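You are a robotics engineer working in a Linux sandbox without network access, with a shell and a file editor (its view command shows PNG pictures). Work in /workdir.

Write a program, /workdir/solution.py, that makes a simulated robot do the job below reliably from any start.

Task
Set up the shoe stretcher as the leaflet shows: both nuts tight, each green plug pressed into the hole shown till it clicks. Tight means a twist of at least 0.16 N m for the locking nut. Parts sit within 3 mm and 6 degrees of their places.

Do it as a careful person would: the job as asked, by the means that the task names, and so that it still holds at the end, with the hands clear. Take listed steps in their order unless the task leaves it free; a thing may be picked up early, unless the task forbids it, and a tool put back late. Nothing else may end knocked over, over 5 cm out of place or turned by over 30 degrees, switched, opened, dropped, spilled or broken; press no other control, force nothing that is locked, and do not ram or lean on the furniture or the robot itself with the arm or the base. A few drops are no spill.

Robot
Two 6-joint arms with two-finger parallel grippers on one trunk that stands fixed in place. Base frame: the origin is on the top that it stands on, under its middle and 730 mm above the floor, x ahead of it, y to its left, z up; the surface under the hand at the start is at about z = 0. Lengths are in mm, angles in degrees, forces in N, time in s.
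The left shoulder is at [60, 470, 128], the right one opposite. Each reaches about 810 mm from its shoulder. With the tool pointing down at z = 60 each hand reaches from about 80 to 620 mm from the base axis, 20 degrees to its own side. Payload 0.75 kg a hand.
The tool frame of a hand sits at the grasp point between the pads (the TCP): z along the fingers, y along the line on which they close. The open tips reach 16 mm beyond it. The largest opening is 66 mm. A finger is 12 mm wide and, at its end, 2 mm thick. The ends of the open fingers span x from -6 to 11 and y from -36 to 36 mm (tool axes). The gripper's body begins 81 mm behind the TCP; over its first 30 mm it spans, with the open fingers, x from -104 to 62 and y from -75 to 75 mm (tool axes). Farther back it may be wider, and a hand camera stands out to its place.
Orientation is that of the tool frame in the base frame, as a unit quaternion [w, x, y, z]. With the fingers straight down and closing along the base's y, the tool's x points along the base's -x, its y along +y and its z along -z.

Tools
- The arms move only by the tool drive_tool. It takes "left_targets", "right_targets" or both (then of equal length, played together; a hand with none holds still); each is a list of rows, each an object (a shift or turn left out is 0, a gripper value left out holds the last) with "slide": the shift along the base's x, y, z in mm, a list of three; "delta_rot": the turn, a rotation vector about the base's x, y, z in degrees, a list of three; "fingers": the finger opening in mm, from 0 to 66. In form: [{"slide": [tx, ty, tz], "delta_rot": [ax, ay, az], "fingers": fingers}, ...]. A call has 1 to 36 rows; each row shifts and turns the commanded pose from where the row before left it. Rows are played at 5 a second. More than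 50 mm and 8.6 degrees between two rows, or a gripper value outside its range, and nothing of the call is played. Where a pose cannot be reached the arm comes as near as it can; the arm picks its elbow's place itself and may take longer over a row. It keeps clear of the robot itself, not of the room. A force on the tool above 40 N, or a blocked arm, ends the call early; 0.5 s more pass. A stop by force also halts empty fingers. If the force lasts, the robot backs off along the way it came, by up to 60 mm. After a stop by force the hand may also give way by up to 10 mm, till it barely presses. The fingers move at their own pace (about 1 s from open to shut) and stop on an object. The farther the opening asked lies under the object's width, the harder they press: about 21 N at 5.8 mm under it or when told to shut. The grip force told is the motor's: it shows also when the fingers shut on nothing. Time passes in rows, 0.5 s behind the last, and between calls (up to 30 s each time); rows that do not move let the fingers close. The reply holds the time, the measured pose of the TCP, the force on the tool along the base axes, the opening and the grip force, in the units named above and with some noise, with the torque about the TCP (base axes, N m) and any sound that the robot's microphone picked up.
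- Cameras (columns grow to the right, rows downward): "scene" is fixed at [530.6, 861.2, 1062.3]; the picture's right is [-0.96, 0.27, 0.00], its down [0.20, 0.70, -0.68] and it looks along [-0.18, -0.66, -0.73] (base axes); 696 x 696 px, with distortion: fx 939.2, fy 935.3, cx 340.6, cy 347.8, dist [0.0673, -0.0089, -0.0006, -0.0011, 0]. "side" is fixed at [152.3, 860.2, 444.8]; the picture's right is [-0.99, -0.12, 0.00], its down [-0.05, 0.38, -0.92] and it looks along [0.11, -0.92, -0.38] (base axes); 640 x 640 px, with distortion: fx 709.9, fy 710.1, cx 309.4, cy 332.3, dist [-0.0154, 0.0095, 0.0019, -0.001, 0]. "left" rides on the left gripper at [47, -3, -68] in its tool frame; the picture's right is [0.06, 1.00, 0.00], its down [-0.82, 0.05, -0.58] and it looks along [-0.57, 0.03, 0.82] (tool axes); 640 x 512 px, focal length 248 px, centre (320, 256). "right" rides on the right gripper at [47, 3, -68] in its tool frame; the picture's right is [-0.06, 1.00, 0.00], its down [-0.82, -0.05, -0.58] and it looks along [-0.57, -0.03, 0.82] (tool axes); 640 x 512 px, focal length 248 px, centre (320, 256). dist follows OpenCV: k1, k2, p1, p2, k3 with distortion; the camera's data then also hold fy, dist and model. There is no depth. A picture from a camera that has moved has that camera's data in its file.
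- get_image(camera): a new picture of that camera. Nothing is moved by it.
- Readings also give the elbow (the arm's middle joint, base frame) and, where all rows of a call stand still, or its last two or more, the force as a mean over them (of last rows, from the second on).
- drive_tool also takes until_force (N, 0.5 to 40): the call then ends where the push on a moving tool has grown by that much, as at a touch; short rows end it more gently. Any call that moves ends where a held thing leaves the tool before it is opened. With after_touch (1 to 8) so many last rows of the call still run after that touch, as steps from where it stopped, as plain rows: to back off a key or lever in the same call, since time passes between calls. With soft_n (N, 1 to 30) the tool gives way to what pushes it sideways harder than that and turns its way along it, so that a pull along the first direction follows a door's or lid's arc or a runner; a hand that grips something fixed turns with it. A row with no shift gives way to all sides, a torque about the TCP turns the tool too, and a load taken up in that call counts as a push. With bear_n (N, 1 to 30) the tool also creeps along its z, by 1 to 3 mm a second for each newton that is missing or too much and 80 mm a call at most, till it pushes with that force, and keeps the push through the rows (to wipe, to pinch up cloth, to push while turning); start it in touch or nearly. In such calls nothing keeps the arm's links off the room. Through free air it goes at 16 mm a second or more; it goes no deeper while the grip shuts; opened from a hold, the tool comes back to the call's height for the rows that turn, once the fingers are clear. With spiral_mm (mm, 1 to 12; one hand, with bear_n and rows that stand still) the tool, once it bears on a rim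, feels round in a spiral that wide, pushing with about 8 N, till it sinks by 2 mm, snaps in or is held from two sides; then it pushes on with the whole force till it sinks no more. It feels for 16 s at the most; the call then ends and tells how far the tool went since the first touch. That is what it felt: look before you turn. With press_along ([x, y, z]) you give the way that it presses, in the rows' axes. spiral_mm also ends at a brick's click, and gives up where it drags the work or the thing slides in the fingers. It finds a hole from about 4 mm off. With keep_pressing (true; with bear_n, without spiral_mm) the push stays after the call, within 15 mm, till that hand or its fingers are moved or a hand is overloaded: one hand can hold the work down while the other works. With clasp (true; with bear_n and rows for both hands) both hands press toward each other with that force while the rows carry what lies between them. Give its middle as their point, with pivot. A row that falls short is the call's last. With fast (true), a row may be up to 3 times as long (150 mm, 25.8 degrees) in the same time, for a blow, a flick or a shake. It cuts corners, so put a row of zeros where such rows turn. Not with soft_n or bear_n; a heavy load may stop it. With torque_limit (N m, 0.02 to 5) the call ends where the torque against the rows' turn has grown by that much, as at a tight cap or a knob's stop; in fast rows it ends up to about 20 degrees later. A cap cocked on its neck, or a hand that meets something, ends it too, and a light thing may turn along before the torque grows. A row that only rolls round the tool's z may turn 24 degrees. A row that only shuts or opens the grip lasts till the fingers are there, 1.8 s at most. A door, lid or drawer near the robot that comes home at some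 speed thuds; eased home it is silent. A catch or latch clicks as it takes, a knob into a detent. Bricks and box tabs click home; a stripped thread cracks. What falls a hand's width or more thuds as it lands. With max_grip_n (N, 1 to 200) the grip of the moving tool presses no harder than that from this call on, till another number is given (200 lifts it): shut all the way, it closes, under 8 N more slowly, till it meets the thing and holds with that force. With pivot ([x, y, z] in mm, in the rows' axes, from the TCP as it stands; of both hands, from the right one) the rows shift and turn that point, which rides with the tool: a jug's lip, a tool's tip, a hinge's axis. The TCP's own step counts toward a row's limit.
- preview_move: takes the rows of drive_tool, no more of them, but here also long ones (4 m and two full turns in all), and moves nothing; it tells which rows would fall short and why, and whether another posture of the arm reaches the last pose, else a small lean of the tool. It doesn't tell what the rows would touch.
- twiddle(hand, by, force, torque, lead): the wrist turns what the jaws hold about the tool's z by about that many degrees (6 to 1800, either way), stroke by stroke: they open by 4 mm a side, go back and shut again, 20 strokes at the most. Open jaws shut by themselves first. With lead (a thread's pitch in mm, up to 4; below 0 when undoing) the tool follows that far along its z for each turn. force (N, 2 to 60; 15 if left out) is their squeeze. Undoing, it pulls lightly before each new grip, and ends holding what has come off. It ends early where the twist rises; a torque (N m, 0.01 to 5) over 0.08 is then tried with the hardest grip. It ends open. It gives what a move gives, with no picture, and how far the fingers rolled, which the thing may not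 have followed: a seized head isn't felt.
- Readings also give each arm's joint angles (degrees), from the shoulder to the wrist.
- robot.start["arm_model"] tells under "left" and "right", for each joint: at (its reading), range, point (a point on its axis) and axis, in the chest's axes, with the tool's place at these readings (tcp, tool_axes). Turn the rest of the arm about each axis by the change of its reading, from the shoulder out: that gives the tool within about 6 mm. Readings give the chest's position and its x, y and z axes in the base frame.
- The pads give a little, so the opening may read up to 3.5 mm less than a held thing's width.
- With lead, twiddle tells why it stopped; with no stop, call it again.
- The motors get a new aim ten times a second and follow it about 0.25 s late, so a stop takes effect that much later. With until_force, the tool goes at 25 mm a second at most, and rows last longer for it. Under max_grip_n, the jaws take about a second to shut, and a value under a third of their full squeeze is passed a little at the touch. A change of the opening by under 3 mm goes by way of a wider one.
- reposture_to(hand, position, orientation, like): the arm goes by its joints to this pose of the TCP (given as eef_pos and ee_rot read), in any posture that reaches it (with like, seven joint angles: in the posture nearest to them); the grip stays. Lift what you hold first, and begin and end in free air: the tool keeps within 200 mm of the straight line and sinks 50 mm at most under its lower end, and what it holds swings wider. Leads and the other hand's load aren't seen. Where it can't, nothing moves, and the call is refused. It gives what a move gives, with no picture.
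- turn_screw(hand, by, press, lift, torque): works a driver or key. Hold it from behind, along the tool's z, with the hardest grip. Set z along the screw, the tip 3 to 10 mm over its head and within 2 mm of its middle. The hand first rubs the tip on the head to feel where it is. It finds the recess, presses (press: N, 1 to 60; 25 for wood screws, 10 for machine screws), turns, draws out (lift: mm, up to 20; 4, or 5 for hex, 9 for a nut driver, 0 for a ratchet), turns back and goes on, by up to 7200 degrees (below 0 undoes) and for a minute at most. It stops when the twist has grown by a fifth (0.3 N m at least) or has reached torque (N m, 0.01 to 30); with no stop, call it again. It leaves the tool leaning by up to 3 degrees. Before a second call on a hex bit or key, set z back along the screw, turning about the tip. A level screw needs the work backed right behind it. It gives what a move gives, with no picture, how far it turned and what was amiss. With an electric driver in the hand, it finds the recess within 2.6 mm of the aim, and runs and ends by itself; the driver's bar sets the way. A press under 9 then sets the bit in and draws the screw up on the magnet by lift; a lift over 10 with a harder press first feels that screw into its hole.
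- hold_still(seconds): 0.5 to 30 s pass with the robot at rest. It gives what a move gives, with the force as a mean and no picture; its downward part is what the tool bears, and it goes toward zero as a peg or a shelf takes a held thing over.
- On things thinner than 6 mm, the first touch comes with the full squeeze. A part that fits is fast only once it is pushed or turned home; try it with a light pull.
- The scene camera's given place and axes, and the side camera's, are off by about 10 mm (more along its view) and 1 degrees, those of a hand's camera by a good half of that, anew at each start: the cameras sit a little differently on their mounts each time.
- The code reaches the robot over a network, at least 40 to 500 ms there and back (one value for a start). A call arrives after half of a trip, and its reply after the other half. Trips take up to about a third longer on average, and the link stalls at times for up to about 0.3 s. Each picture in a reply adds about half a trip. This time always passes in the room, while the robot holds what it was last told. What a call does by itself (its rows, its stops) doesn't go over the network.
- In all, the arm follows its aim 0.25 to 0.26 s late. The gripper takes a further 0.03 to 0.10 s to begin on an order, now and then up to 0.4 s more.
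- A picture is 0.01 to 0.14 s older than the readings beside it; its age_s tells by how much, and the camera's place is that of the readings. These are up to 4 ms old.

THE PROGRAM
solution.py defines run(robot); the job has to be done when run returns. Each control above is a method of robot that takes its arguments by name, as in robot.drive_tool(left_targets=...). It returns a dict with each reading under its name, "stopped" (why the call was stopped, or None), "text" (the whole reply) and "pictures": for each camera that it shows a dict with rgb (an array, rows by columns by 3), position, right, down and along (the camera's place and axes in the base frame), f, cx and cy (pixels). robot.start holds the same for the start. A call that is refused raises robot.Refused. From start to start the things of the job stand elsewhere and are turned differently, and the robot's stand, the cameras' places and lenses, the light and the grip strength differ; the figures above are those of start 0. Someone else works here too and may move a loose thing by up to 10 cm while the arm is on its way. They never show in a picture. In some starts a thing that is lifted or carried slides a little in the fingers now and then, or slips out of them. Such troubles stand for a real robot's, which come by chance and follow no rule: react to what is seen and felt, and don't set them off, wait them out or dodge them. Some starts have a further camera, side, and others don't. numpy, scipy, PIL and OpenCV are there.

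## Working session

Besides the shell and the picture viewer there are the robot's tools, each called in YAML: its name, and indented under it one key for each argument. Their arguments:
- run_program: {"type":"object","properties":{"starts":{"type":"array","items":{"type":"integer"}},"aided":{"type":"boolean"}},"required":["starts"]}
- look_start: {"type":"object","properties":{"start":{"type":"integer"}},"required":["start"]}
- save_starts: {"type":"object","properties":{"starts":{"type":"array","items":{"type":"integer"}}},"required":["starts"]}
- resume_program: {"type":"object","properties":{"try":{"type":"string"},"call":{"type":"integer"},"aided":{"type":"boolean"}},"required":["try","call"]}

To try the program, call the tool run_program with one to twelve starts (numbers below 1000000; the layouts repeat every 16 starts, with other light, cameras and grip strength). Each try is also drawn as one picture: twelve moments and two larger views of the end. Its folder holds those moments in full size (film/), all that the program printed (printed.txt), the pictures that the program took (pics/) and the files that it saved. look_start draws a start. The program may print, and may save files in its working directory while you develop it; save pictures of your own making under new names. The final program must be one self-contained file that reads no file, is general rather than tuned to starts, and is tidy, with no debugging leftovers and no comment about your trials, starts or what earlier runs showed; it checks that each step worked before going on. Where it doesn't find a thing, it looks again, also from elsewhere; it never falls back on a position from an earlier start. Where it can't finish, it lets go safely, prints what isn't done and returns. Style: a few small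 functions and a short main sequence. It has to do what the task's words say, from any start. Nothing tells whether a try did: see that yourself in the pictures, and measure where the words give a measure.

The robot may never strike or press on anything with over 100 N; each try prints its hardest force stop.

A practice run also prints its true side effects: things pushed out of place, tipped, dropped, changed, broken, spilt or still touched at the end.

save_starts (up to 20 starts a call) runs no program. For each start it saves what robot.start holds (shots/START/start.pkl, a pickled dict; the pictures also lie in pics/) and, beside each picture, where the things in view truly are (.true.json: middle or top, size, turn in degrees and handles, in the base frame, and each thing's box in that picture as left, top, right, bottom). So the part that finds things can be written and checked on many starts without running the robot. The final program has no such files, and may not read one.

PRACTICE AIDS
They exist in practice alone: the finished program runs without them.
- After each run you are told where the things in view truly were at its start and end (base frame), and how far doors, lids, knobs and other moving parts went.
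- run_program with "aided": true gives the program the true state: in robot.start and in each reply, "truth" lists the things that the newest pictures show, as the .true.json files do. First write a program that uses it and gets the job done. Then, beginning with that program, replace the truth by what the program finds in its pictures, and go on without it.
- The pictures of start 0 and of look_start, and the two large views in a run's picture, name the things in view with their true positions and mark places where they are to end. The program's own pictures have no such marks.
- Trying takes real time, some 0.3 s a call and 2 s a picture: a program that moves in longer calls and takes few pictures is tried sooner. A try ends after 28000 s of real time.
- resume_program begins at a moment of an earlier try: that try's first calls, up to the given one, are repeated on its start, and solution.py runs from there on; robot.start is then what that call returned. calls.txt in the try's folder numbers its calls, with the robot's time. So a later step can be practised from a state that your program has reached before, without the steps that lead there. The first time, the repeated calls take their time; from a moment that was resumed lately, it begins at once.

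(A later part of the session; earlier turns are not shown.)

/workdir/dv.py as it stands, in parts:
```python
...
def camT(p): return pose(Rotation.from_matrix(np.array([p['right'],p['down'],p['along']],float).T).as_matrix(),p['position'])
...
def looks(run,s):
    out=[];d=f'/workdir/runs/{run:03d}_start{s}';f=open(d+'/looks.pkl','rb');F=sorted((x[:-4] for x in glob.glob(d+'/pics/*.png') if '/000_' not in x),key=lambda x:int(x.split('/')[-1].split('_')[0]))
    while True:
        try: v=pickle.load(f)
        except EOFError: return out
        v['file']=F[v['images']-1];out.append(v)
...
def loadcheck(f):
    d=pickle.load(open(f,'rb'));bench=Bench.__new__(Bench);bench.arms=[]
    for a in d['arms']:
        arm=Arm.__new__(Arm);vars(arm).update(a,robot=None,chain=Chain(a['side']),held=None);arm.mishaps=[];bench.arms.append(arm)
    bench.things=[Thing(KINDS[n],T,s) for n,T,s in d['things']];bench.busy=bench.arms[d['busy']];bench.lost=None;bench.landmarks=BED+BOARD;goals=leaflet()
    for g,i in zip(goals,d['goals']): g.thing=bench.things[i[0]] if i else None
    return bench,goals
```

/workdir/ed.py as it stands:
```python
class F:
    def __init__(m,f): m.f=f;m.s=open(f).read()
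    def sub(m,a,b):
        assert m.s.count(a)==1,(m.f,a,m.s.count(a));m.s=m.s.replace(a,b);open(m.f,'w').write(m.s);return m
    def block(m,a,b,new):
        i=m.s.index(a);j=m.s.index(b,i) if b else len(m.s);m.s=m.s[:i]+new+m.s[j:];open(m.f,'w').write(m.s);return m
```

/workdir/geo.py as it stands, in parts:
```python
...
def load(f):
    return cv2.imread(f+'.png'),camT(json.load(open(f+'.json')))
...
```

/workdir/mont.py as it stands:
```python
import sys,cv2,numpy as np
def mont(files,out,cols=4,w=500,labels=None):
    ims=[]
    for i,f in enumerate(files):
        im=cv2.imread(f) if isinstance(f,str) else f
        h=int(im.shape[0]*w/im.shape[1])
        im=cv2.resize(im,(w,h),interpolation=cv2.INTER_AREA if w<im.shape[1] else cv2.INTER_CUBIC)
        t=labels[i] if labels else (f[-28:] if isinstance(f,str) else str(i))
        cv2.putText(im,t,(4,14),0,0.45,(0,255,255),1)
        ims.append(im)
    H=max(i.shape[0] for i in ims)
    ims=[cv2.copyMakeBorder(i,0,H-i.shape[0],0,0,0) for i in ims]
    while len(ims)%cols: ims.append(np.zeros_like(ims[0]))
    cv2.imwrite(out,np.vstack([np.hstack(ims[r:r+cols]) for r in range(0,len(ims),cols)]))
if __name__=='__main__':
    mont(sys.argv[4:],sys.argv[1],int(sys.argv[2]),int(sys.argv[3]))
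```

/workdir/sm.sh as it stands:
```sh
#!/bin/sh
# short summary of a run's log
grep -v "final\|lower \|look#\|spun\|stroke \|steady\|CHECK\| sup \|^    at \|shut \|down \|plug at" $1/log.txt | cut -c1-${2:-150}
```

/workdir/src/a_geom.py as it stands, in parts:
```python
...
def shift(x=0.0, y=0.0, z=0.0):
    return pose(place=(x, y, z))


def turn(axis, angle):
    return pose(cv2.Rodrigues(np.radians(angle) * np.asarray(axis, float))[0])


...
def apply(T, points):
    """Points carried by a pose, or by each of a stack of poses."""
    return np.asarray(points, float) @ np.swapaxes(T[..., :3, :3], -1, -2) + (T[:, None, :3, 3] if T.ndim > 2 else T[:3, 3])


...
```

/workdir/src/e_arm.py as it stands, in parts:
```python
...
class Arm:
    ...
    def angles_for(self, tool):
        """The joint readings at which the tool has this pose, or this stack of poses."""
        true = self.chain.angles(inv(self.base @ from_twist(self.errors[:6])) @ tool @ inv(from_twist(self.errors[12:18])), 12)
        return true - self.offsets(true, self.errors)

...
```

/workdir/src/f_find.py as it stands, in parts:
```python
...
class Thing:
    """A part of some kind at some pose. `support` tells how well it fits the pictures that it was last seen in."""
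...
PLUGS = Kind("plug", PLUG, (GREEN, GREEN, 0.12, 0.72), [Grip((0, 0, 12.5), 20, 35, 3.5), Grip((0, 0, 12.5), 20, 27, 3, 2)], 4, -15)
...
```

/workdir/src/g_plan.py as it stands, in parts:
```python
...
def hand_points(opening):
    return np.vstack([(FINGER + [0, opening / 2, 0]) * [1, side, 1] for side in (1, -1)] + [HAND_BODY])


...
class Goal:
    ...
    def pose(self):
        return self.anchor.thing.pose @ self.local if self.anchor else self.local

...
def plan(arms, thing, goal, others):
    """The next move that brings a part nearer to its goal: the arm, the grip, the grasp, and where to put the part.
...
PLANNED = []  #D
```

run_program:
  starts: [56,57,58,59,60,61,62,63,49,53,54]
  aided: true

```text
start 56: the program ran to its end; ended at 1262 s after 884 calls; force stops 0; side effects: none; picture: runs/023_start56/film.png
truly, at the start (base frame, mm): long pale toe block middle [380.0, 133.0, 38.0], turned -90.0 degrees; short pale toe block middle [146.0, 40.0, 26.0], turned -9.0 degrees; pale heel block middle [412.0, 300.0, 32.0], turned -90.0 degrees; long dark toe block middle [380.0, -243.0, 38.0], turned -90.0 degrees; short dark toe block middle [390.0, -322.0, 38.0], turned -90.0 degrees; dark heel block middle [412.0, -410.0, 32.0], turned -90.0 degrees; bunion plug middle [155.0, -47.0, 11.0], turned 82.0 degrees; bunion plug middle [494.0, 318.0, 23.0], turned 136.0 degrees; locking nut middle [481.0, 245.0, 20.0], turned -44.0 degrees; bunion plug middle [161.0, -172.0, 11.0], turned -145.0 degrees; bunion plug middle [293.0, -501.0, 11.0], turned -76.0 degrees; locking nut middle [234.0, -246.0, 20.0], turned -52.0 degrees; shoe stretcher bed middle [350.0, -55.0, 53.0], turned -90.0 degrees; cream work board middle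 [350.0, -55.0, 12.0], turned -90.0 degrees; shoe stretcher leaflet middle [638.0, -29.0, 133.0], turned -91.0 degrees
truly, at the end (base frame, mm): long pale toe block middle [290.0, -11.0, 66.0], turned -90.0 degrees; short pale toe block middle [301.0, 44.0, 66.0], turned -90.0 degrees; pale heel block middle [448.0, 16.0, 60.0], turned -90.0 degrees; long dark toe block middle [291.0, -99.0, 66.0], turned -90.0 degrees; short dark toe block middle [301.0, -154.0, 66.0], turned -90.0 degrees; dark heel block middle [448.0, -127.0, 60.0], turned -90.0 degrees; bunion plug middle [317.0, -8.0, 84.0], turned 38.0 degrees; bunion plug middle [276.0, 41.0, 73.0], turned 136.0 degrees; locking nut middle [445.0, 17.0, 88.0], turned 155.0 degrees; bunion plug middle [276.0, -101.0, 76.0], turned 125.0 degrees; bunion plug middle [318.0, -152.0, 82.0], turned -122.0 degrees; locking nut middle [445.0, -127.0, 88.0], turned -85.0 degrees
The shoe stretcher is set up.

start 57: the program crashed; ended at 2602 s after 1459 calls; force stops 0; side effects: none; picture: runs/023_start57/film.png
truly, at the start (base frame, mm): long pale toe block middle [399.0, 194.0, 38.0], turned 94.0 degrees; short pale toe block middle [390.0, 262.0, 38.0], turned -90.0 degrees; pale heel block middle [412.0, 350.0, 32.0], turned -90.0 degrees; long dark toe block middle [380.0, -193.0, 38.0], turned -90.0 degrees; short dark toe block middle [390.0, -272.0, 38.0], turned -90.0 degrees; dark heel block middle [412.0, -360.0, 32.0], turned -90.0 degrees; bunion plug middle [164.0, 231.0, 11.0], turned 177.0 degrees; bunion plug middle [471.0, 367.0, 23.0], turned 142.0 degrees; locking nut middle [310.0, 350.0, 20.0], turned -90.0 degrees; bunion plug middle [174.0, -52.0,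 11.0], turned 172.0 degrees; bunion plug middle [295.0, -505.0, 10.0], turned 28.0 degrees; locking nut middle [258.0, -382.0, 20.0], turned 17.0 degrees; shoe stretcher bed middle [350.0, -5.0, 53.0], turned -90.0 degrees; cream work board middle [350.0, -5.0, 12.0], turned -90.0 degrees; shoe stretcher leaflet middle [617.0, -25.0, 133.0], turned -90.0 degrees
truly, at the end (base frame, mm): long pale toe block middle [290.0, 39.0, 66.0], turned -90.0 degrees; short pale toe block middle [300.0, 95.0, 66.0], turned -90.0 degrees; pale heel block middle [447.0, 67.0, 60.0], turned -90.0 degrees; long dark toe block middle [290.0, -49.0, 66.0], turned -91.0 degrees; short dark toe block middle [301.0, -104.0, 66.0], turned -90.0 degrees; dark heel block middle [448.0, -76.0, 60.0], turned -90.0 degrees; bunion plug middle [275.0, -51.0, 76.0], turned 160.0 degrees; bunion plug middle [275.0, 92.0, 73.0], turned 119.0 degrees; locking nut middle [445.0, 67.0, 88.0], turned -142.0 degrees; bunion plug middle [318.0, -102.0, 82.0], turned -174.0 degrees; bunion plug middle [295.0, -505.0, 10.0], turned 28.0 degrees; locking nut middle [445.0, -77.0, 88.0], turned 155.0 degrees; shoe stretcher bed middle [350.0, -5.0, 53.0], turned -90.0 degrees; cream work board middle [350.0, -5.0, 12.0], turned -90.0 degrees
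Traceback (most recent call last):
  File "solution.py", line 1493, in run
    achieve(bench, goals)
    ~~~~~~~^^^^^^^^^^^^^^
  File "solution.py", line 1462, in achieve
    advance(bench, goal, goals)
    ~~~~~~~^^^^^^^^^^^^^^^^^^^^
  File "solution.py", line 1425, in advance
    return bench.survey()
           ~~~~~~~~~~~~^^
  File "solution.py", line 1136, in survey
    pictures.append(self.view(arm, tool))
                    ~~~~~~~~~^^^^^^^^^^^
  File "solution.py", line 1097, in view
    self.travel(arm, tool, 66)
    ~~~~~~~~~~~^^^^^^^^^^^^^^^
  File "solution.py", line 1072, in travel
    stopped = stopped or arm.swing_to(ends[1], fingers=opening) or rises[1] > 2 and arm.line(goal)
                         ~~~~~~~~~~~~^^^^^^^^^^^^^^^^^^^^^^^^^^
  File "solution.py", line 624, in swing_to
    return self.follow(np.linspace(self.angles, self.angles_for(goal), 12)[1:], **options)
           ~~~~~~~~~~~^^^^^^^^^^^^^^^^^^^^^^^^^^^^^^^^^^^^^^^^^^^^^^^^^^^^^^^^^^^^^^^^^^^^
  File "solution.py", line 610, in follow
    stopped = self.play(aims + aims[-1:] * int(length[-1] > 0.5), **options)
  File "solution.py", line 583, in play
    reply = self.robot.drive_tool(**{self.name + "_targets": rows}, **options)
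  File "solution.py", line 1542, in call
    if m.t>CAP or os.path.exists('/workdir/STOP'): raise TimeoutError('dev cap')
                                                   ^^^^^^^^^^^^^^^^^^^^^^^^^^^^^
TimeoutError: dev cap

start 58: the program ran to its end; ended at 1420 s after 1041 calls; force stops 0; side effects: none; picture: runs/023_start58/film.png
truly, at the start (base frame, mm): long pale toe block middle [380.0, 133.0, 38.0], turned -90.0 degrees; short pale toe block middle [390.0, 212.0, 38.0], turned -90.0 degrees; pale heel block middle [412.0, 300.0, 32.0], turned -90.0 degrees; long dark toe block middle [244.0, -235.0, 38.0], turned 83.0 degrees; short dark toe block middle [390.0, -322.0, 38.0], turned -90.0 degrees; dark heel block middle [412.0, -410.0, 32.0], turned -90.0 degrees; bunion plug middle [153.0, 189.0, 11.0], turned -23.0 degrees; bunion plug middle [163.0, -39.0, 11.0], turned 92.0 degrees; locking nut middle [310.0, 300.0, 20.0], turned -90.0 degrees; bunion plug middle [169.0, -75.0, 11.0], turned -158.0 degrees; bunion plug middle [279.0, -418.0, 23.0], turned -115.0 degrees; locking nut middle [489.0, -269.0, 20.0], turned 56.0 degrees; shoe stretcher bed middle [350.0, -55.0, 53.0], turned -90.0 degrees; cream work board middle [350.0, -55.0, 12.0], turned -90.0 degrees; shoe stretcher leaflet middle [630.0, -55.0, 133.0], turned -90.0 degrees
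truly, at the end (base frame, mm): long pale toe block middle [290.0, -9.0, 66.0], turned -90.0 degrees; short pale toe block middle [301.0, 46.0, 66.0], turned -89.0 degrees; pale heel block middle [447.0, 18.0, 60.0], turned -90.0 degrees; long dark toe block middle [291.0, -98.0, 66.0], turned -90.0 degrees; short dark toe block middle [301.0, -153.0, 66.0], turned -90.0 degrees; dark heel block middle [448.0, -125.0, 60.0], turned -90.0 degrees; bunion plug middle [276.0, 43.0, 73.0], turned 22.0 degrees; bunion plug middle [317.0, -6.0, 84.0], turned 45.0 degrees; locking nut middle [445.0, 18.0, 88.0], turned 102.0 degrees; bunion plug middle [276.0, -100.0, 76.0], turned 115.0 degrees; bunion plug middle [318.0, -150.0, 82.0], turned -114.0 degrees; locking nut middle [445.0, -126.0, 88.0], turned -25.0 degrees
The shoe stretcher is set up.

start 59: the program ran to its end; ended at 1661 s after 1051 calls; force stops 0; side effects: none; picture: runs/023_start59/film.png
truly, at the start (base frame, mm): long pale toe block middle [380.0, 133.0, 38.0], turned -90.0 degrees; short pale toe block middle [154.0, -74.0, 26.0], turned -16.0 degrees; pale heel block middle [412.0, 300.0, 32.0], turned -90.0 degrees; long dark toe block middle [380.0, -243.0, 38.0], turned -90.0 degrees; short dark toe block middle [390.0, -322.0, 38.0], turned -90.0 degrees; dark heel block middle [412.0, -410.0, 32.0], turned -90.0 degrees; bunion plug middle [148.0, 116.0, 11.0], turned -89.0 degrees; bunion plug middle [258.0, 149.0, 23.0], turned 119.0 degrees; locking nut middle [155.0, 47.0, 8.0], turned -3.0 degrees; bunion plug middle [243.0, -423.0, 23.0], turned 21.0 degrees; bunion plug middle [129.0, -289.0, 9.0], turned -128.0 degrees; locking nut middle [333.0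, -376.0, 20.0], turned 92.0 degrees; shoe stretcher bed middle [350.0, -55.0, 53.0], turned -90.0 degrees; cream work board middle [350.0, -55.0, 12.0], turned -90.0 degrees; shoe stretcher leaflet middle [638.0, -47.0, 133.0], turned -91.0 degrees
truly, at the end (base frame, mm): long pale toe block middle [290.0, -10.0, 66.0], turned -90.0 degrees; short pale toe block middle [300.0, 45.0, 66.0], turned -90.0 degrees; pale heel block middle [446.0, 18.0, 60.0], turned -90.0 degrees; long dark toe block middle [289.0, -99.0, 66.0], turned -90.0 degrees; short dark toe block middle [299.0, -154.0, 66.0], turned -90.0 degrees; dark heel block middle [447.0, -127.0, 60.0], turned -90.0 degrees; bunion plug middle [317.0, -8.0, 84.0], turned -135.0 degrees; bunion plug middle [275.0, 42.0, 73.0], turned 150.0 degrees; locking nut middle [445.0, 17.0, 88.0], turned -146.0 degrees; bunion plug middle [316.0, -151.0, 82.0], turned 20.0 degrees; bunion plug middle [274.0, -102.0, 76.0], turned -100.0 degrees; locking nut middle [445.0, -127.0, 88.0], turned 101.0 degrees
The shoe stretcher is set up.

start 60: the program ran to its end; ended at 54 s after 23 calls; force stops 0; side effects: none; picture: runs/023_start60/film.png
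truly, at the start (base frame, mm): long pale toe block middle [380.0, 133.0, 38.0], turned -90.0 degrees; short pale toe block middle [390.0, 212.0, 38.0], turned -90.0 degrees; pale heel block middle [412.0, 300.0, 32.0], turned -90.0 degrees; long dark toe block middle [380.0, -243.0, 38.0], turned -90.0 degrees; short dark toe block middle [501.0, -346.0, 38.0], turned 9.0 degrees; dark heel block middle [412.0, -410.0, 32.0], turned -90.0 degrees; bunion plug middle [245.0, 113.0, 23.0], turned 14.0 degrees; bunion plug middle [164.0, 176.0, 11.0], turned 95.0 degrees; locking nut middle [177.0, 129.0, 14.0], turned 87.0 degrees; bunion plug middle [427.0, -494.0, 11.0], turned -121.0 degrees; bunion plug middle [245.0, -392.0, 23.0], turned 56.0 degrees; locking nut middle [341.0, -443.0, 20.0], turned -118.0 degrees; shoe stretcher bed middle [350.0, -55.0, 53.0], turned -90.0 degrees; cream work board middle [350.0, -55.0, 12.0], turned -90.0 degrees; shoe stretcher leaflet middle [625.0, -49.0, 133.0], turned -90.0 degrees
truly, at the end (base frame, mm): long pale toe block middle [380.0, 133.0, 38.0], turned -90.0 degrees; short pale toe block middle [390.0, 212.0, 38.0], turned -90.0 degrees; pale heel block middle [412.0, 300.0, 32.0], turned -90.0 degrees; long dark toe block middle [380.0, -243.0, 38.0], turned -90.0 degrees; short dark toe block middle [501.0, -346.0, 38.0], turned 9.0 degrees; dark heel block middle [412.0, -410.0, 32.0], turned -90.0 degrees; bunion plug middle [245.0, 113.0, 23.0], turned 14.0 degrees; bunion plug middle [164.0, 176.0, 11.0], turned 95.0 degrees; locking nut middle [177.0, 129.0, 14.0], turned 87.0 degrees; bunion plug middle [427.0, -494.0, 11.0], turned -121.0 degrees; bunion plug middle [245.0, -392.0, 23.0], turned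 56.0 degrees; locking nut middle [341.0, -443.0, 20.0], turned -118.0 degrees; shoe stretcher bed middle [350.0, -55.0, 53.0], turned -90.0 degrees; cream work board middle [350.0, -55.0, 12.0], turned -90.0 degrees; shoe stretcher leaflet middle [625.0, -49.0, 133.0], turned -90.0 degrees
Giving up: the right hand does not find the bed
Not done: pale heel block, dark heel block, locking nut, locking nut, long pale toe block, short pale toe block, long dark toe block, short dark toe block, plug, plug, plug, plug

start 61: the program ran to its end; ended at 212 s after 132 calls; force stops 0; side effects: none; picture: runs/023_start61/film.png
truly, at the start (base frame, mm): long pale toe block middle [380.0, 83.0, 38.0], turned -90.0 degrees; short pale toe block middle [390.0, 162.0, 38.0], turned -90.0 degrees; pale heel block middle [412.0, 250.0, 32.0], turned -90.0 degrees; long dark toe block middle [413.0, -290.0, 38.0], turned -96.0 degrees; short dark toe block middle [390.0, -372.0, 38.0], turned -90.0 degrees; dark heel block middle [412.0, -460.0, 32.0], turned -90.0 degrees; bunion plug middle [206.0, 57.0, 23.0], turned 13.0 degrees; bunion plug middle [157.0, 145.0, 11.0], turned -14.0 degrees; locking nut middle [310.0, 250.0, 20.0], turned -90.0 degrees; bunion plug middle [287.0, -538.0, 11.0], turned -40.0 degrees; bunion plug middle [157.0, -183.0, 11.0], turned 23.0 degrees; locking nut middle [207.0, -475.0, 20.0], turned 149.0 degrees; shoe stretcher bed middle [350.0, -105.0, 53.0], turned -90.0 degrees; cream work board middle [350.0, -105.0, 12.0], turned -90.0 degrees
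truly, at the end (base frame, mm): long pale toe block middle [380.0, 83.0, 38.0], turned -90.0 degrees; short pale toe block middle [390.0, 162.0, 38.0], turned -90.0 degrees; pale heel block middle [447.0, -33.0, 60.0], turned -90.0 degrees; long dark toe block middle [413.0, -290.0, 38.0], turned -96.0 degrees; short dark toe block middle [390.0, -372.0, 38.0], turned -90.0 degrees; dark heel block middle [447.0, -177.0, 60.0], turned -90.0 degrees; bunion plug middle [206.0, 57.0, 23.0], turned 13.0 degrees; bunion plug middle [157.0, 145.0, 11.0], turned -14.0 degrees; locking nut middle [310.0, 250.0, 20.0], turned -90.0 degrees; bunion plug middle [287.0, -538.0, 11.0], turned -40.0 degrees; bunion plug middle [157.0, -183.0, 11.0], turned 23.0 degrees; locking nut middle [207.0, -475.0, 20.0], turned 149.0 degrees; shoe stretcher bed middle [350.0, -105.0, 53.0], turned -90.0 degrees
Giving up: the locking nut cannot be fitted
Not done: locking nut, locking nut, long pale toe block, short pale toe block, long dark toe block, short dark toe block, plug, plug, plug, plug

start 62: the program ran to its end; ended at 1546 s after 1031 calls; force stops 0; side effects: none; picture: runs/023_start62/film.png
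truly, at the start (base frame, mm): long pale toe block middle [136.0, -4.0, 26.0], turned -144.0 degrees; short pale toe block middle [390.0, 212.0, 38.0], turned -90.0 degrees; pale heel block middle [412.0, 300.0, 32.0], turned -90.0 degrees; long dark toe block middle [380.0, -243.0, 38.0], turned -90.0 degrees; short dark toe block middle [390.0, -322.0, 38.0], turned -90.0 degrees; dark heel block middle [412.0, -410.0, 32.0], turned -90.0 degrees; bunion plug middle [496.0, 225.0, 23.0], turned 149.0 degrees; bunion plug middle [152.0, -106.0, 11.0], turned -122.0 degrees; locking nut middle [154.0, 107.0, 8.0], turned 132.0 degrees; bunion plug middle [278.0, -418.0, 23.0], turned 1.0 degrees; bunion plug middle [230.0, -412.0, 23.0], turned 35.0 degrees; locking nut middle [260.0, -253.0, 20.0], turned 114.0 degrees; shoe stretcher bed middle [350.0, -55.0, 53.0], turned -90.0 degrees; cream work board middle [350.0, -55.0, 12.0], turned -90.0 degrees; shoe stretcher leaflet middle [633.0, -85.0, 133.0], turned -90.0 degrees
truly, at the end (base frame, mm): long pale toe block middle [291.0, -10.0, 66.0], turned -90.0 degrees; short pale toe block middle [301.0, 44.0, 66.0], turned -90.0 degrees; pale heel block middle [447.0, 17.0, 60.0], turned -91.0 degrees; long dark toe block middle [291.0, -99.0, 66.0], turned -91.0 degrees; short dark toe block middle [300.0, -155.0, 66.0], turned -90.0 degrees; dark heel block middle [447.0, -127.0, 60.0], turned -90.0 degrees; bunion plug middle [276.0, 41.0, 73.0], turned 150.0 degrees; bunion plug middle [318.0, -8.0, 84.0], turned -180.0 degrees; locking nut middle [445.0, 17.0, 88.0], turned -24.0 degrees; bunion plug middle [276.0, -101.0, 76.0], turned 20.0 degrees; bunion plug middle [317.0, -152.0, 82.0], turned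 35.0 degrees; locking nut middle [445.0, -127.0, 88.0], turned 98.0 degrees
The shoe stretcher is set up.

start 63: the program ran to its end; ended at 1906 s after 1214 calls; force stops 0; side effects: none; picture: runs/023_start63/film.png
truly, at the start (base frame, mm): long pale toe block middle [380.0, 183.0, 38.0], turned -90.0 degrees; short pale toe block middle [390.0, 262.0, 38.0], turned -90.0 degrees; pale heel block middle [412.0, 350.0, 32.0], turned -90.0 degrees; long dark toe block middle [380.0, -193.0, 38.0], turned -90.0 degrees; short dark toe block middle [175.0, -336.0, 33.0], turned -157.0 degrees; dark heel block middle [412.0, -360.0, 32.0], turned -90.0 degrees; bunion plug middle [181.0, 225.0, 11.0], turned 21.0 degrees; bunion plug middle [451.0, 456.0, 11.0], turned -121.0 degrees; locking nut middle [245.0, 165.0, 20.0], turned -103.0 degrees; bunion plug middle [184.0, -27.0, 11.0], turned 100.0 degrees; bunion plug middle [272.0, -234.0, 23.0], turned 0.0 degrees; locking nut middle [454.0, -446.0, 8.0], turned 66.0 degrees; shoe stretcher bed middle [350.0, -5.0, 53.0], turned -90.0 degrees; cream work board middle [350.0, -5.0, 12.0], turned -90.0 degrees; shoe stretcher leaflet middle [633.0, -13.0, 133.0], turned -91.0 degrees
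truly, at the end (base frame, mm): long pale toe block middle [291.0, 38.0, 66.0], turned -90.0 degrees; short pale toe block middle [301.0, 94.0, 66.0], turned -90.0 degrees; pale heel block middle [447.0, 67.0, 60.0], turned -90.0 degrees; long dark toe block middle [291.0, -49.0, 66.0], turned -91.0 degrees; short dark toe block middle [301.0, -105.0, 66.0], turned -90.0 degrees; dark heel block middle [447.0, -78.0, 60.0], turned -90.0 degrees; bunion plug middle [276.0, 91.0, 73.0], turned 5.0 degrees; bunion plug middle [318.0, 41.0, 84.0], turned 9.0 degrees; locking nut middle [446.0, 66.0, 88.0], turned -24.0 degrees; bunion plug middle [276.0, -52.0, 76.0], turned 85.0 degrees; bunion plug middle [318.0, -102.0, 82.0], turned 13.0 degrees; locking nut middle [445.0, -78.0, 88.0], turned 36.0 degrees
The shoe stretcher is set up.

start 49: the program ran to its end; ended at 1949 s after 1122 calls; force stops 0; side effects: none; picture: runs/023_start49/film.png
truly, at the start (base frame, mm): long pale toe block middle [380.0, 133.0, 38.0], turned -90.0 degrees; short pale toe block middle [390.0, 212.0, 38.0], turned -90.0 degrees; pale heel block middle [412.0, 300.0, 32.0], turned -90.0 degrees; long dark toe block middle [380.0, -243.0, 38.0], turned -90.0 degrees; short dark toe block middle [406.0, -321.0, 38.0], turned 88.0 degrees; dark heel block middle [412.0, -410.0, 32.0], turned -90.0 degrees; bunion plug middle [496.0, 262.0, 23.0], turned -49.0 degrees; bunion plug middle [524.0, 148.0, 12.0], turned -30.0 degrees; locking nut middle [259.0, 131.0, 20.0], turned 84.0 degrees; bunion plug middle [272.0, -235.0, 23.0], turned -123.0 degrees; bunion plug middle [131.0, -284.0, 10.0], turned -90.0 degrees; locking nut middle [279.0, -445.0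, 20.0], turned -78.0 degrees; shoe stretcher bed middle [350.0, -55.0, 53.0], turned -90.0 degrees; cream work board middle [350.0, -55.0, 12.0], turned -90.0 degrees; shoe stretcher leaflet middle [630.0, -55.0, 133.0], turned -90.0 degrees
truly, at the end (base frame, mm): long pale toe block middle [291.0, -11.0, 66.0], turned -90.0 degrees; short pale toe block middle [301.0, 45.0, 66.0], turned -90.0 degrees; pale heel block middle [447.0, 18.0, 60.0], turned -89.0 degrees; long dark toe block middle [291.0, -99.0, 66.0], turned -90.0 degrees; short dark toe block middle [301.0, -154.0, 66.0], turned -90.0 degrees; dark heel block middle [448.0, -126.0, 60.0], turned -90.0 degrees; bunion plug middle [276.0, 42.0, 73.0], turned -47.0 degrees; bunion plug middle [318.0, -8.0, 84.0], turned -27.0 degrees; locking nut middle [446.0, 17.0, 88.0], turned -84.0 degrees; bunion plug middle [276.0, -101.0, 76.0], turned 178.0 degrees; bunion plug middle [318.0, -151.0, 82.0], turned 22.0 degrees; locking nut middle [446.0, -127.0, 88.0], turned -82.0 degrees
The shoe stretcher is set up.

start 53: the program ran to its end; ended at 1643 s after 897 calls; force stops 9, the hardest at 41 N; side effects: none; picture: runs/023_start53/film.png
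truly, at the start (base frame, mm): long pale toe block middle [380.0, 133.0, 38.0], turned -90.0 degrees; short pale toe block middle [390.0, 212.0, 38.0], turned -90.0 degrees; pale heel block middle [412.0, 300.0, 32.0], turned -90.0 degrees; long dark toe block middle [380.0, -243.0, 38.0], turned -90.0 degrees; short dark toe block middle [390.0, -322.0, 38.0], turned -90.0 degrees; dark heel block middle [412.0, -410.0, 32.0], turned -90.0 degrees; bunion plug middle [156.0, 190.0, 11.0], turned -156.0 degrees; bunion plug middle [474.0, 348.0, 27.0], turned 129.0 degrees; locking nut middle [226.0, 136.0, 20.0], turned -28.0 degrees; bunion plug middle [429.0, -527.0, 11.0], turned -52.0 degrees; bunion plug middle [152.0, -214.0, 11.0], turned 166.0 degrees; locking nut middle [184.0, -335.0, 12.0], turned -142.0 degrees; shoe stretcher bed middle [350.0, -55.0, 53.0], turned -90.0 degrees; cream work board middle [350.0, -55.0, 12.0], turned -90.0 degrees; shoe stretcher leaflet middle [634.0, -46.0, 133.0], turned -92.0 degrees
truly, at the end (base frame, mm): long pale toe block middle [289.0, -11.0, 66.0], turned -90.0 degrees; short pale toe block middle [300.0, 45.0, 66.0], turned -90.0 degrees; pale heel block middle [447.0, 17.0, 60.0], turned -90.0 degrees; long dark toe block middle [290.0, -98.0, 66.0], turned -90.0 degrees; short dark toe block middle [300.0, -154.0, 66.0], turned -90.0 degrees; dark heel block middle [447.0, -127.0, 60.0], turned -90.0 degrees; bunion plug middle [156.0, 190.0, 11.0], turned -156.0 degrees; bunion plug middle [473.0, 316.0, 23.0], turned -136.0 degrees; locking nut middle [445.0, 18.0, 88.0], turned 50.0 degrees; bunion plug middle [429.0, -527.0, 11.0], turned -52.0 degrees; bunion plug middle [152.0, -214.0, 11.0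], turned 166.0 degrees; locking nut middle [445.0, -126.0, 88.0], turned -12.0 degrees
Giving up: the short dark toe block cannot be fitted
Not done: short dark toe block, plug, plug, plug, plug

start 54: the program ran to its end; ended at 1501 s after 945 calls; force stops 0; side effects: none; picture: runs/023_start54/film.png
truly, at the start (base frame, mm): long pale toe block middle [380.0, 183.0, 38.0], turned -90.0 degrees; short pale toe block middle [390.0, 262.0, 38.0], turned -90.0 degrees; pale heel block middle [412.0, 350.0, 32.0], turned -90.0 degrees; long dark toe block middle [380.0, -193.0, 38.0], turned -90.0 degrees; short dark toe block middle [455.0, -277.0, 38.0], turned 97.0 degrees; dark heel block middle [412.0, -360.0, 32.0], turned -90.0 degrees; bunion plug middle [178.0, 32.0, 11.0], turned 83.0 degrees; bunion plug middle [164.0, 239.0, 11.0], turned 101.0 degrees; locking nut middle [163.0, 191.0, 8.0], turned 140.0 degrees; bunion plug middle [446.0, -442.0, 11.0], turned -114.0 degrees; bunion plug middle [240.0, -246.0, 26.0], turned 170.0 degrees; locking nut middle [488.0, -382.0, 20.0], turned -71.0 degrees; shoe stretcher bed middle [350.0, -5.0, 53.0], turned -90.0 degrees; cream work board middle [350.0, -5.0, 12.0], turned -90.0 degrees; shoe stretcher leaflet middle [633.0, -2.0, 133.0], turned -91.0 degrees
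truly, at the end (base frame, mm): long pale toe block middle [290.0, 38.0, 66.0], turned -90.0 degrees; short pale toe block middle [300.0, 94.0, 66.0], turned -90.0 degrees; pale heel block middle [447.0, 66.0, 60.0], turned -90.0 degrees; long dark toe block middle [289.0, -50.0, 66.0], turned -90.0 degrees; short dark toe block middle [300.0, -106.0, 66.0], turned -90.0 degrees; dark heel block middle [446.0, -78.0, 60.0], turned -91.0 degrees; bunion plug middle [317.0, 41.0, 84.0], turned 98.0 degrees; bunion plug middle [275.0, 91.0, 73.0], turned 130.0 degrees; locking nut middle [445.0, 66.0, 88.0], turned 34.0 degrees; bunion plug middle [317.0, -103.0, 82.0], turned 172.0 degrees; bunion plug middle [274.0, -52.0, 76.0], turned 124.0 degrees; locking nut middle [444.0, -78.0, 88.0], turned -144.0 degrees
The shoe stretcher is set up.
```

```bash
cd /workdir; for s in 56 57 58 59 61 62 63 49 53 54; do echo "== $s: $(grep -h TROUBLE runs/023_start$s/log.txt | cut -c11-70 | sort | uniq -c | sort -rn | awk '{$1=$1};1' | tr '\n' ';') $(grep END runs/023_start$s/log.txt|cut -c1-22)"; done; cat runs/023_start60/log.txt; sh sm.sh runs/023_start61 420 | head -14; sh sm.sh runs/023_start57 500 | head -3;  sh sm.sh runs/023_start57 200 | tail -8
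```

```text
== 56:  END t1262 cpu 84 []
== 57: 1 the locking nut is not where it was; 
== 58: 1 the pale heel block is not where it was;1 stopped in row 1 (right hand): the held thing left the tool;; END t1420 cpu 91 []
== 59: 1 the grip missed the plug; END t1661 cpu 88 []
== 61: 12 the locking nut is out of reach; END t212 cpu 36 ['lock
== 62:  END t1546 cpu 102 []
== 63:  END t1906 cpu 98 []
== 49: 1 the locking nut is not where it was;1 row 3 steps farther than a row can; nothing moved; END t1949 cpu 123 []
== 53: 8 the short dark toe block is not where it was;6 stopped in row 4 (right hand): the force on the tool passed;2 stopped in row 8 (right hand): the force on the tool passed;1 the short pale toe block is not where it was;1 stopped in row 3 (right hand): the force on the tool passed; END t1643 cpu 150 ['sh
== 54:  END t1501 cpu 95 []
      look#1 left sup 0.81 n 395 [ 0.7 -0.5 -4.4  0.4 -0.2 -0.2] moving 0.07
      look#2 left sup 0.83 n 444 [-1.3  0.1 -0.6 -0.2 -0.1 -0. ] moving 0.35
END t53 cpu 3 ['pale heel block', 'dark heel block', 'locking nut', 'locking nut', 'long pale toe block', 'short pale toe block', 'long dark toe block', 'short dark toe block', 'plug', 'plug', 'plug', 'plug']
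  survey 0 [('dark heel block', 62.0, -355.0, 33.0, 1, 0.84), ('long dark toe block', 63.0, -185.0, 38.0, 0, 0.99), ('short dark toe block', 40.0, -267.0, 38.0, 0, 0.96), ('pale heel block', 62.0, 356.0, 32.0, 1, 0.95), ('long pale toe block', 30.0, 188.0, 37.0, 0, 1.04), ('short pale toe block', 40.0, 268.0, 37.0, 0, 0.94), ('plug', -194.0, -78.0, 16.0, 1, 1.04), ('plug', -144.0, 162.0, 27.0, 2, 1.04), ('plug', -193
  move t82 pale heel block left [ 8.   2.2  5.8 30.   0. ] [ 62. 356.  32.] -> [95. 72. 40.] tilt 1
      lowered 30.1 open 50.8 grip 26.0 F [-2.6  6.1 -3.8]
    peck (0, 0) gap 30.1 open 50.8 grip 26.0 F [-2.6  6.1 -3.8]
GOAL pale heel block t153
  move t153 dark heel block right [ 0.  0.  0. -0.  0.] [  62. -355.   33.] -> [ 95. -72.  40.] tilt 1
      lowered 32.4 open 50.9 grip 26.3 F [ 0.  -0.4  2. ]
    peck (0, 0) gap 32.4 open 50.9 grip 26.3 F [ 0.  -0.4  2. ]
GOAL dark heel block t203
  TROUBLE the locking nut is out of reach
  TROUBLE the locking nut is out of reach
  TROUBLE the locking nut is out of reach
  TROUBLE the locking nut is out of reach
  TROUBLE the locking nut is out of reach
  survey 0 [('dark heel block', 62.0, -355.0, 31.0, 1, 0.9), ('long dark toe block', 30.0, -188.0, 38.0, 0, 1.04), ('short dark toe block', 40.0, -268.0, 37.0, 0, 1.01), ('long pale toe block', 49.0, 199.0, 38.0, 0, 0.96), ('pale heel block', 62.0, 355.0, 32.0, 1, 0.91), ('short pale toe block', 40.0, 267.0, 38.0, 0, 0.88), ('plug', -177.0, -47.0, 16.0, 1, 1.05), ('plug', -186.0, 236.0, 15.0, 1, 1.05), ('plug', 121.0, 373.0, 27.0, 0, 1.04), ('locking nut', -91.0, -377.0, 15.0, 176, 0.84), ('lock
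  survey 1 [('dark heel block', 62.0, -355.0, 31.0, 1, 0.9), ('long dark toe block', 30.0, -188.0, 38.0, 0, 1.04), ('short dark toe block', 40.0, -268.0, 37.0, 0, 1.01), ('long pale toe block', 49.0, 199.0, 38.0, 0, 0.96), ('pale heel block', 62.0, 355.0, 32.0, 1, 0.91), ('short pale toe block', 40.0, 267.0, 38.0, 0, 0.88), ('plug', -177.0, -47.0, 16.0, 1, 1.05), ('plug', -186.0, 236.0, 15.0, 1, 1.05), ('plug', 121.0, 373.0, 27.0, 0, 1.04), ('locking nut', -91.0, -377.0, 15.0, 176, 0.84), ('lock
  move t143 pale heel block left [  0.7   0.2   0.5 -10.    0. ] [ 62. 355.  32.] -> [95. 72. 40.] tilt 1
  survey 1 [('pale heel block', 97.0, 72.0, 60.0, 0, 0.84), ('dark heel block', 98.0, -71.0, 60.0, 0, 0.8), ('locking nut', 95.0, -72.0, 101.0, 0, 0.61), ('locking nut', 95.0, 71.0, 99.0, 0, 0.73), ('
  survey 0 [('pale heel block', 97.0, 72.0, 60.0, 0, 0.84), ('dark heel block', 98.0, -71.0, 60.0, 0, 0.8), ('locking nut', 95.0, -72.0, 101.0, 0, 0.61), ('locking nut', 95.0, 71.0, 99.0, 0, 0.73), ('
  survey 1 [('pale heel block', 97.0, 72.0, 60.0, 0, 0.84), ('dark heel block', 98.0, -71.0, 60.0, 0, 0.8), ('locking nut', 95.0, -72.0, 101.0, 0, 0.61), ('locking nut', 95.0, 71.0, 99.0, 0, 0.73), ('
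  survey 0 [('pale heel block', 97.0, 72.0, 60.0, 0, 0.84), ('dark heel block', 98.0, -71.0, 60.0, 0, 0.8), ('locking nut', 95.0, -72.0, 101.0, 0, 0.61), ('locking nut', 95.0, 71.0, 99.0, 0, 0.73), ('
  survey 1 [('pale heel block', 97.0, 72.0, 60.0, 0, 0.84), ('dark heel block', 98.0, -71.0, 60.0, 0, 0.8), ('locking nut', 95.0, -72.0, 101.0, 0, 0.61), ('locking nut', 95.0, 71.0, 99.0, 0, 0.73), ('
  survey 0 [('pale heel block', 97.0, 72.0, 60.0, 0, 0.84), ('dark heel block', 98.0, -71.0, 60.0, 0, 0.8), ('locking nut', 95.0, -72.0, 101.0, 0, 0.61), ('locking nut', 95.0, 71.0, 99.0, 0, 0.73), ('
  survey 1 [('pale heel block', 97.0, 72.0, 60.0, 0, 0.84), ('dark heel block', 98.0, -71.0, 60.0, 0, 0.8), ('locking nut', 95.0, -72.0, 101.0, 0, 0.61), ('locking nut', 95.0, 71.0, 99.0, 0, 0.73), ('
  survey 0 [('pale heel block', 97.0, 72.0, 60.0, 0, 0.84), ('dark heel block', 98.0, -71.0, 60.0, 0, 0.8), ('locking nut', 95.0, -72.0, 101.0, 0, 0.61), ('locking nut', 95.0, 71.0, 99.0, 0, 0.73), ('
```

```bash
cd /workdir && sed -n '/GOAL long dark toe/,$p' runs/023_start53/log.txt | grep -v "look#.*sup 0.[6-9]\|look#.*sup 1\|CHECK\|      lower " | cut -c1-170 | head -60
```

```text
GOAL long dark toe block t1044
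  move t1044 short dark toe block right [ 0.8  0.   0.8 -0.   0. ] [  40. -268.   37.] -> [ 10. -81.  40.] tilt 0
    #87 short dark toe block sup 1.03 at [ 100.7 -248.1   10.9] t1 d [ 1.1  0.4 -0.3  1.4 -0.3  0.3] | true [-0.9  1.1  1.5] t0 y-90
    #88 short dark toe block sup 1.02 at [ 101.  -247.7   11.4] t2 d [ 0.4  0.4  0.5  0.6 -0.   0.1] | true [-1.2  1.   1.3] t0 y-90
    at [-0.   0.7  1.   0.1 -0.1 -0.2]
    shut [-0.5  0.5  0.2  0.2 -0.1 -0.2] open 36.3 grip 32.9 F [-2.3 -0.3  5.1]
    #89 held sup 0.86 d [ 0.4 -0.6  0.1  0.6  0.1  0.4] off [-0.2 -1.2 25.7 -1.   0.5 -0.6] | true [-0.8  1.1  2.7] t2 y-91
    #90 held sup 0.85 d [-0.2 -0.8  0.   0.9 -0.2  0.2] off [-0.2 -2.3 12.3 -1.  -0.2 -0.4] | true [-0.6  0.5  2.7] t1 y-90
      lowered 1.8 open 36.3 grip 32.9 F [-0.7 -3.1  1.1]
    peck (0, 0) gap 1.8 open 36.3 grip 32.9 F [-0.7 -3.1  1.1]
    down [ 0.  -0.6 -0.7 -0.4  0.3  0.1] open 36.3 grip 32.6 F [5.2 3.8 0.3]
    #91 short dark toe block sup 0.95 at [ 10.8 -82.4  39.1] t1 d [ 0.8 -1.4 -0.9 -1.3 -0.4 -0.5] | true [-0.5  0.3  1. ] t0 y-90
GOAL short dark toe block t1086
      sunk 0.90 0.73 [-0.3 -0.2 -0.1]
    #94 plug sup 0.90 at [  78.9 -472.1   21.8] t180 d [ 2.3 -0.9 -6.4] | true [ 0.1 -0.9  0.1] t180
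  move t1111 plug right [ 26.9   3.5   2.9 135.    0. ] [  79. -472.    8.] -> [  -0. -370.   22.] tilt 180
   [701 drive_tool t1120] stopped in row 8 (right hand): the force on the tool passed its limit at 40 N (the readings are from after the stop); the commanded pose is now 
  TROUBLE stopped in row 8 (right hand): the force on the tool passed its limit at 40 N (the readings are from after the stop); the commanded pose is now the measured one
    #96 short dark toe block sup 0.82 at [  9.7 -81.7  39.8] t1 d [-1.2  0.8  0.7  0.5  0.5  0. ] | true [ 0.4 -0.2 -0.1] t0 y-90
      sunk 0.91 0.83 [ 0.3 -0.3 -0.1]
    #99 plug sup 0.91 at [  78.6 -472.1   21.8] t180 d [-0.3  0.1  0. ] | true [ 0.4 -0.9  0.1] t180
  move t1157 plug right [  26.8    3.2    3.3 -135.     0. ] [  79. -472.    8.] -> [   0. -342.   22.] tilt 180
   [718 drive_tool t1167] stopped in row 8 (right hand): the force on the tool passed its limit at 40 N (the readings are from after the stop); the commanded pose is now 
  TROUBLE stopped in row 8 (right hand): the force on the tool passed its limit at 40 N (the readings are from after the stop); the commanded pose is now the measured one
    #101 short dark toe block sup 0.62 at [ 10.  -81.7  39.9] t1 d [ 0.3 -0.   0.1  2.  -0.3  0.5] | true [0.1 1.2 0.7] t0 y-90
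  TROUBLE the short dark toe block is not where it was
  survey 0 [('short dark toe block', -50.0, -100.0, 66.0, 0, 0.98)]
GOAL short dark toe block t1189
      sunk 0.92 0.80 [-0.2 -0.1 -0.4]
    #106 plug sup 0.92 at [  78.8 -472.    21.8] t180 d [ 0.2  0.  -0. ] | true [ 0.2 -1.   0.1] t180
  move t1212 plug right [ 26.9   3.5   2.9 135.    0. ] [  79. -472.    8.] -> [  -0. -370.   22.] tilt 180
   [742 drive_tool t1229] stopped in row 4 (right hand): the force on the tool passed its limit at 40 N (the readings are from after the stop); the commanded pose is now 
  TROUBLE stopped in row 4 (right hand): the force on the tool passed its limit at 40 N (the readings are from after the stop); the commanded pose is now the measured one
    #108 short dark toe block sup 0.60 at [  9.9 -81.5  39.9] t2 d [-0.2  0.1 -0.6  2.7  0.3  0.6] | true [0.1 1.6 1.1] t0 y-90
  TROUBLE the short dark toe block is not where it was
  survey 0 [('short dark toe block', -50.0, -100.0, 66.0, 0, 0.97)]
GOAL short dark toe block t1253
      sunk 0.91 0.82 [-0.2 -0.  -0.7]
    #113 plug sup 0.91 at [  78.8 -472.2   21.8] t180 d [-0.  -0.2 -0. ] | true [ 0.2 -0.8  0.1] t180
  move t1276 plug right [ 26.9   3.5   2.9 135.    0. ] [  79. -472.    8.] -> [  -0. -370.   22.] tilt 180
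   [766 drive_tool t1293] stopped in row 4 (right hand): the force on the tool passed its limit at 41 N (the readings are from after the stop); the commanded pose is now 
  TROUBLE stopped in row 4 (right hand): the force on the tool passed its limit at 41 N (the readings are from after the stop); the commanded pose is now the measured one
    #115 short dark toe block sup 0.59 at [  9.9 -81.3  40. ] t3 d [-0.2  0.4 -0.7  3.1  0.3  0.8] | true [0.  1.7 1.2] t0 y-90
  TROUBLE the short dark toe block is not where it was
  survey 0 [('short dark toe block', -50.0, -100.0, 66.0, 0, 0.97)]
GOAL short dark toe block t1317
      sunk 0.92 0.82 [-0.2 -0.5 -0.2]
    #120 plug sup 0.92 at [  78.8 -471.9   21.6] t180 d [ 0.   0.3 -0.2] | true [ 0.2 -1.1  0.3] t180
  move t1340 plug right [ 27.    3.6   2.9 135.    0. ] [  79. -472.    7.] -> [  -0. -370.   22.] tilt 180
   [790 drive_tool t1356] stopped in row 3 (right hand): the force on the tool passed its limit at 40 N (the readings are from after the stop); the commanded pose is now 
  TROUBLE stopped in row 3 (right hand): the force on the tool passed its limit at 40 N (the readings are from after the stop); the commanded pose is now the measured one
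    #122 short dark toe block sup 0.57 at [  9.8 -81.2  40.1] t3 d [-0.4  0.5 -0.8  3.3  0.4  0.9] | true [0.1 1.8 1.2] t0 y-90
  TROUBLE the short dark toe block is not where it was
  survey 0 [('short dark toe block', -50.0, -100.0, 66.0, 0, 0.98)]
GOAL short dark toe block t1380
      sunk 0.90 0.83 [-0.2 -0.2 -0.4]
    #127 plug sup 0.90 at [  78.8 -472.1   21.8] t180 d [ 0.  -0.2  0.2] | true [ 0.2 -0.9  0.1] t180
  move t1403 plug right [ 26.9   3.5   2.9 135.    0. ] [  79. -472.    7.] -> [  -0. -370.   22.] tilt 180
   [814 drive_tool t1420] stopped in row 4 (right hand): the force on the tool passed its limit at 40 N (the readings are from after the stop); the commanded pose is now 
  TROUBLE stopped in row 4 (right hand): the force on the tool passed its limit at 40 N (the readings are from after the stop); the commanded pose is now the measured one
```

```bash
cd /workdir && grep -n "^70[0-2]\|^71[7-9]\|^74[1-3]" runs/023_start53/calls.txt | cut -c1-400; ls runs/023_start53 | head -20 | tr '\n' ' '; ls runs/023_start53/film | tr '\n' ' '; python3 mont.py /tmp/m.png 2 696 shots/5/pics/000_scene.png shots/13/pics/000_scene.png
```

```text
700:700 1111.5 s get_image
701:701 1120.2 s drive_tool
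702:702 1121.1 s reposture_to
717:717 1157.6 s get_image
718:718 1166.9 s drive_tool
719:719 1167.8 s reposture_to
741:741 1227.9 s drive_tool
742:742 1229.3 s drive_tool
743:743 1230.2 s reposture_to
calls.txt check106.pkl check169.pkl check211.pkl check361.pkl check41.pkl check534.pkl check573.pkl check578.pkl check582.pkl check613.pkl check652.pkl check688.pkl check706.pkl check724.pkl check728.pkl check748.pkl check752.pkl check772.pkl check776.pkl 00_0s.png 01_43s.png 02_117s.png 03_162s.png 04_255s.png 05_368s.png 06_572s.png 07_788s.png 08_971s.png 09_1139s.png 10_1411s.png 11_1643s.png 
```

View /tmp/m.png

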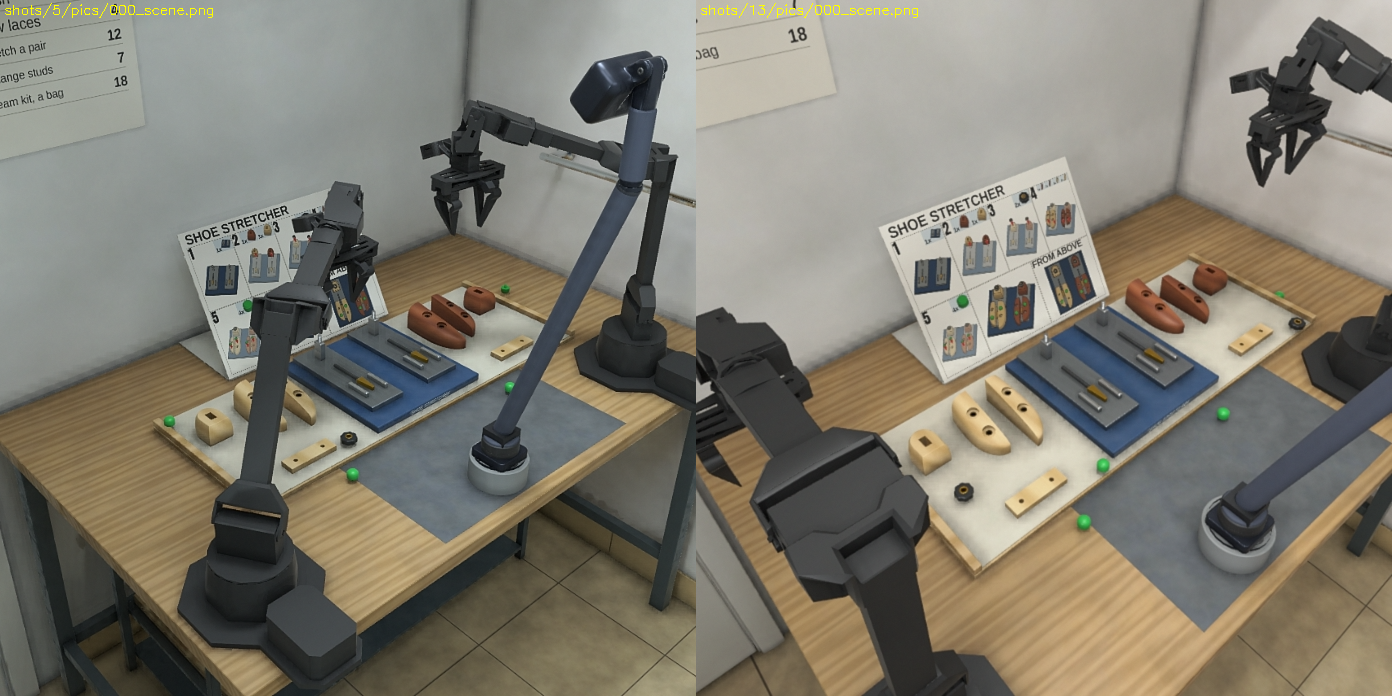

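```bash
cd /workdir && python3 - <<'EOF'
from ed import F
F('dv.py').sub("    for g,i in zip(goals,d['goals']): g.thing","    bench.bed=d['truthbed']\n    for g,i in zip(goals,d['goals']): g.thing")
EOF
cat > t44.py <<'EOF'
from dv import *
b,g=loadcheck('runs/023_start53/check688.pkl');arm=b.arms[1]
t=Thing(PLUGS,shift(78.9,-472.1,21.8)@turn(Y,180));m=plan(b.arms,t,g[8],[x for x in b.things if np.linalg.norm(x.middle-t.middle)>30])
for back in (0,45):
    T=b.bed@t.pose@m[2]@shift(z=-back);P=apply(T,hand_points(35));print(PLANNED,P[P[:,1].argmin()],'wrist',apply(T,[(0,0,-200)]),arm.angles_for(t.pose@m[2]@shift(z=-back)));print(T[:3,:3].T)
for f in ('check706','check724'):
    b,g=loadcheck(f'runs/023_start53/{f}.pkl');print(b.arms[1].wanted[:3,3])
for s in (5,13,0,1,2,3):
  d=json.load(open(f'shots/{s}/pics/000_scene.json'));print(s,d['position'],d['along'])
d=json.load(open(f'shots/5/pics/000_scene.json'));C=camT(d)
for uv in ((540,155),(696,203),(466,236)):
    r=C[:3,:3]@[(uv[0]-d['cx'])/d['f'],(uv[1]-d['cy'])/d['f'],1];print(uv,[(C[:3,3]+r*(y-C[1,3])/r[1]).round() for y in (-600,-650,-700)],(C[:3,3]-r*C[2,3]/r[2]).round())
L=looks(23,53);ims=[]
for v in L[91:100]: print(v['n'],v['file'].split('/')[-1],(v['bed']@v['camera'])[:3,3].round(),(v['bed']@v['camera'])[:3,2].round(2))
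EOF
python3 t44.py; python3 mont.py /tmp/m.png 3 500 runs/023_start53/film/09* runs/023_start53/film/10* shots/5/pics/000_side.png
```

```text
[np.float64(26.8941215392016), np.float64(3.479001902995744), np.float64(2.9174590457780756), np.float64(135.0), 0] [ 289.12 -656.22  180.7 ] wrist [[ 300.73 -600.1   162.25]] [ -27.17   10.02  136.51   81.65   38.1  -132.75]
[[-0.61 -0.35 -0.71]
 [-0.5   0.87 -0.  ]
 [ 0.61  0.35 -0.71]]
[np.float64(26.8941215392016), np.float64(3.479001902995744), np.float64(2.9174590457780756), np.float64(135.0), 0] [ 261.56 -672.13  212.52] wrist [[ 273.17 -616.01  194.07]] [ -33.05    1.9   138.53   70.62   42.85 -124.6 ]
[[-0.61 -0.35 -0.71]
 [-0.5   0.87 -0.  ]
 [ 0.61  0.35 -0.71]]
[-107.05 -148.56  142.54]
[-107.95 -148.05  143.68]
5 [-778.9, 1033.7, 1022.5] [0.6401, -0.5736, -0.5111]
13 [-213.7, 543.6, 828.2] [0.5705, -0.4897, -0.6594]
0 [530.6, 861.2, 1062.3] [-0.1838, -0.6564, -0.7317]
1 [-49.5, 691.2, 1081.6] [0.2883, -0.5755, -0.7653]
2 [-367.5, 1014.6, 1359.3] [0.358, -0.5987, -0.7165]
3 [-362.4, 804.0, 873.9] [0.5279, -0.6286, -0.5711]
(540, 155) [array([ 396., -600.,  341.]), array([ 432., -650.,  320.]), array([ 468., -700.,  299.])] [  983. -1416.     0.]
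(696, 203) [array([  24., -600.,  341.]), array([  49., -650.,  320.]), array([  73., -700.,  300.])] [  426. -1419.    -0.]
(466, 236) [array([ 586., -600.,   87.]), array([ 628., -650.,   58.]), array([ 670., -700.,   29.])] [ 713. -751.    0.]
92 746_right [ 511. -461.  146.] [-0.47 -0.33 -0.82]
93 750_right [ 328. -484.  142.] [ 0.53 -0.24 -0.81]
94 754_right [ 442. -630.  145.] [-0.05  0.57 -0.82]
95 758_right [ 414. -200.  212.] [-0.53  0.24 -0.82]
96 760_right [ 203. -229.  213.] [ 0.48  0.34 -0.81]
97 764_right [ 531. -492.  138.] [-0.56 -0.15 -0.82]
98 768_right [ 379. -433.  136.] [ 0.25 -0.53 -0.81]
99 772_right [ 445. -631.  137.] [-0.06  0.57 -0.82]
100 776_right [ 414. -199.  213.] [-0.53  0.23 -0.81]
```

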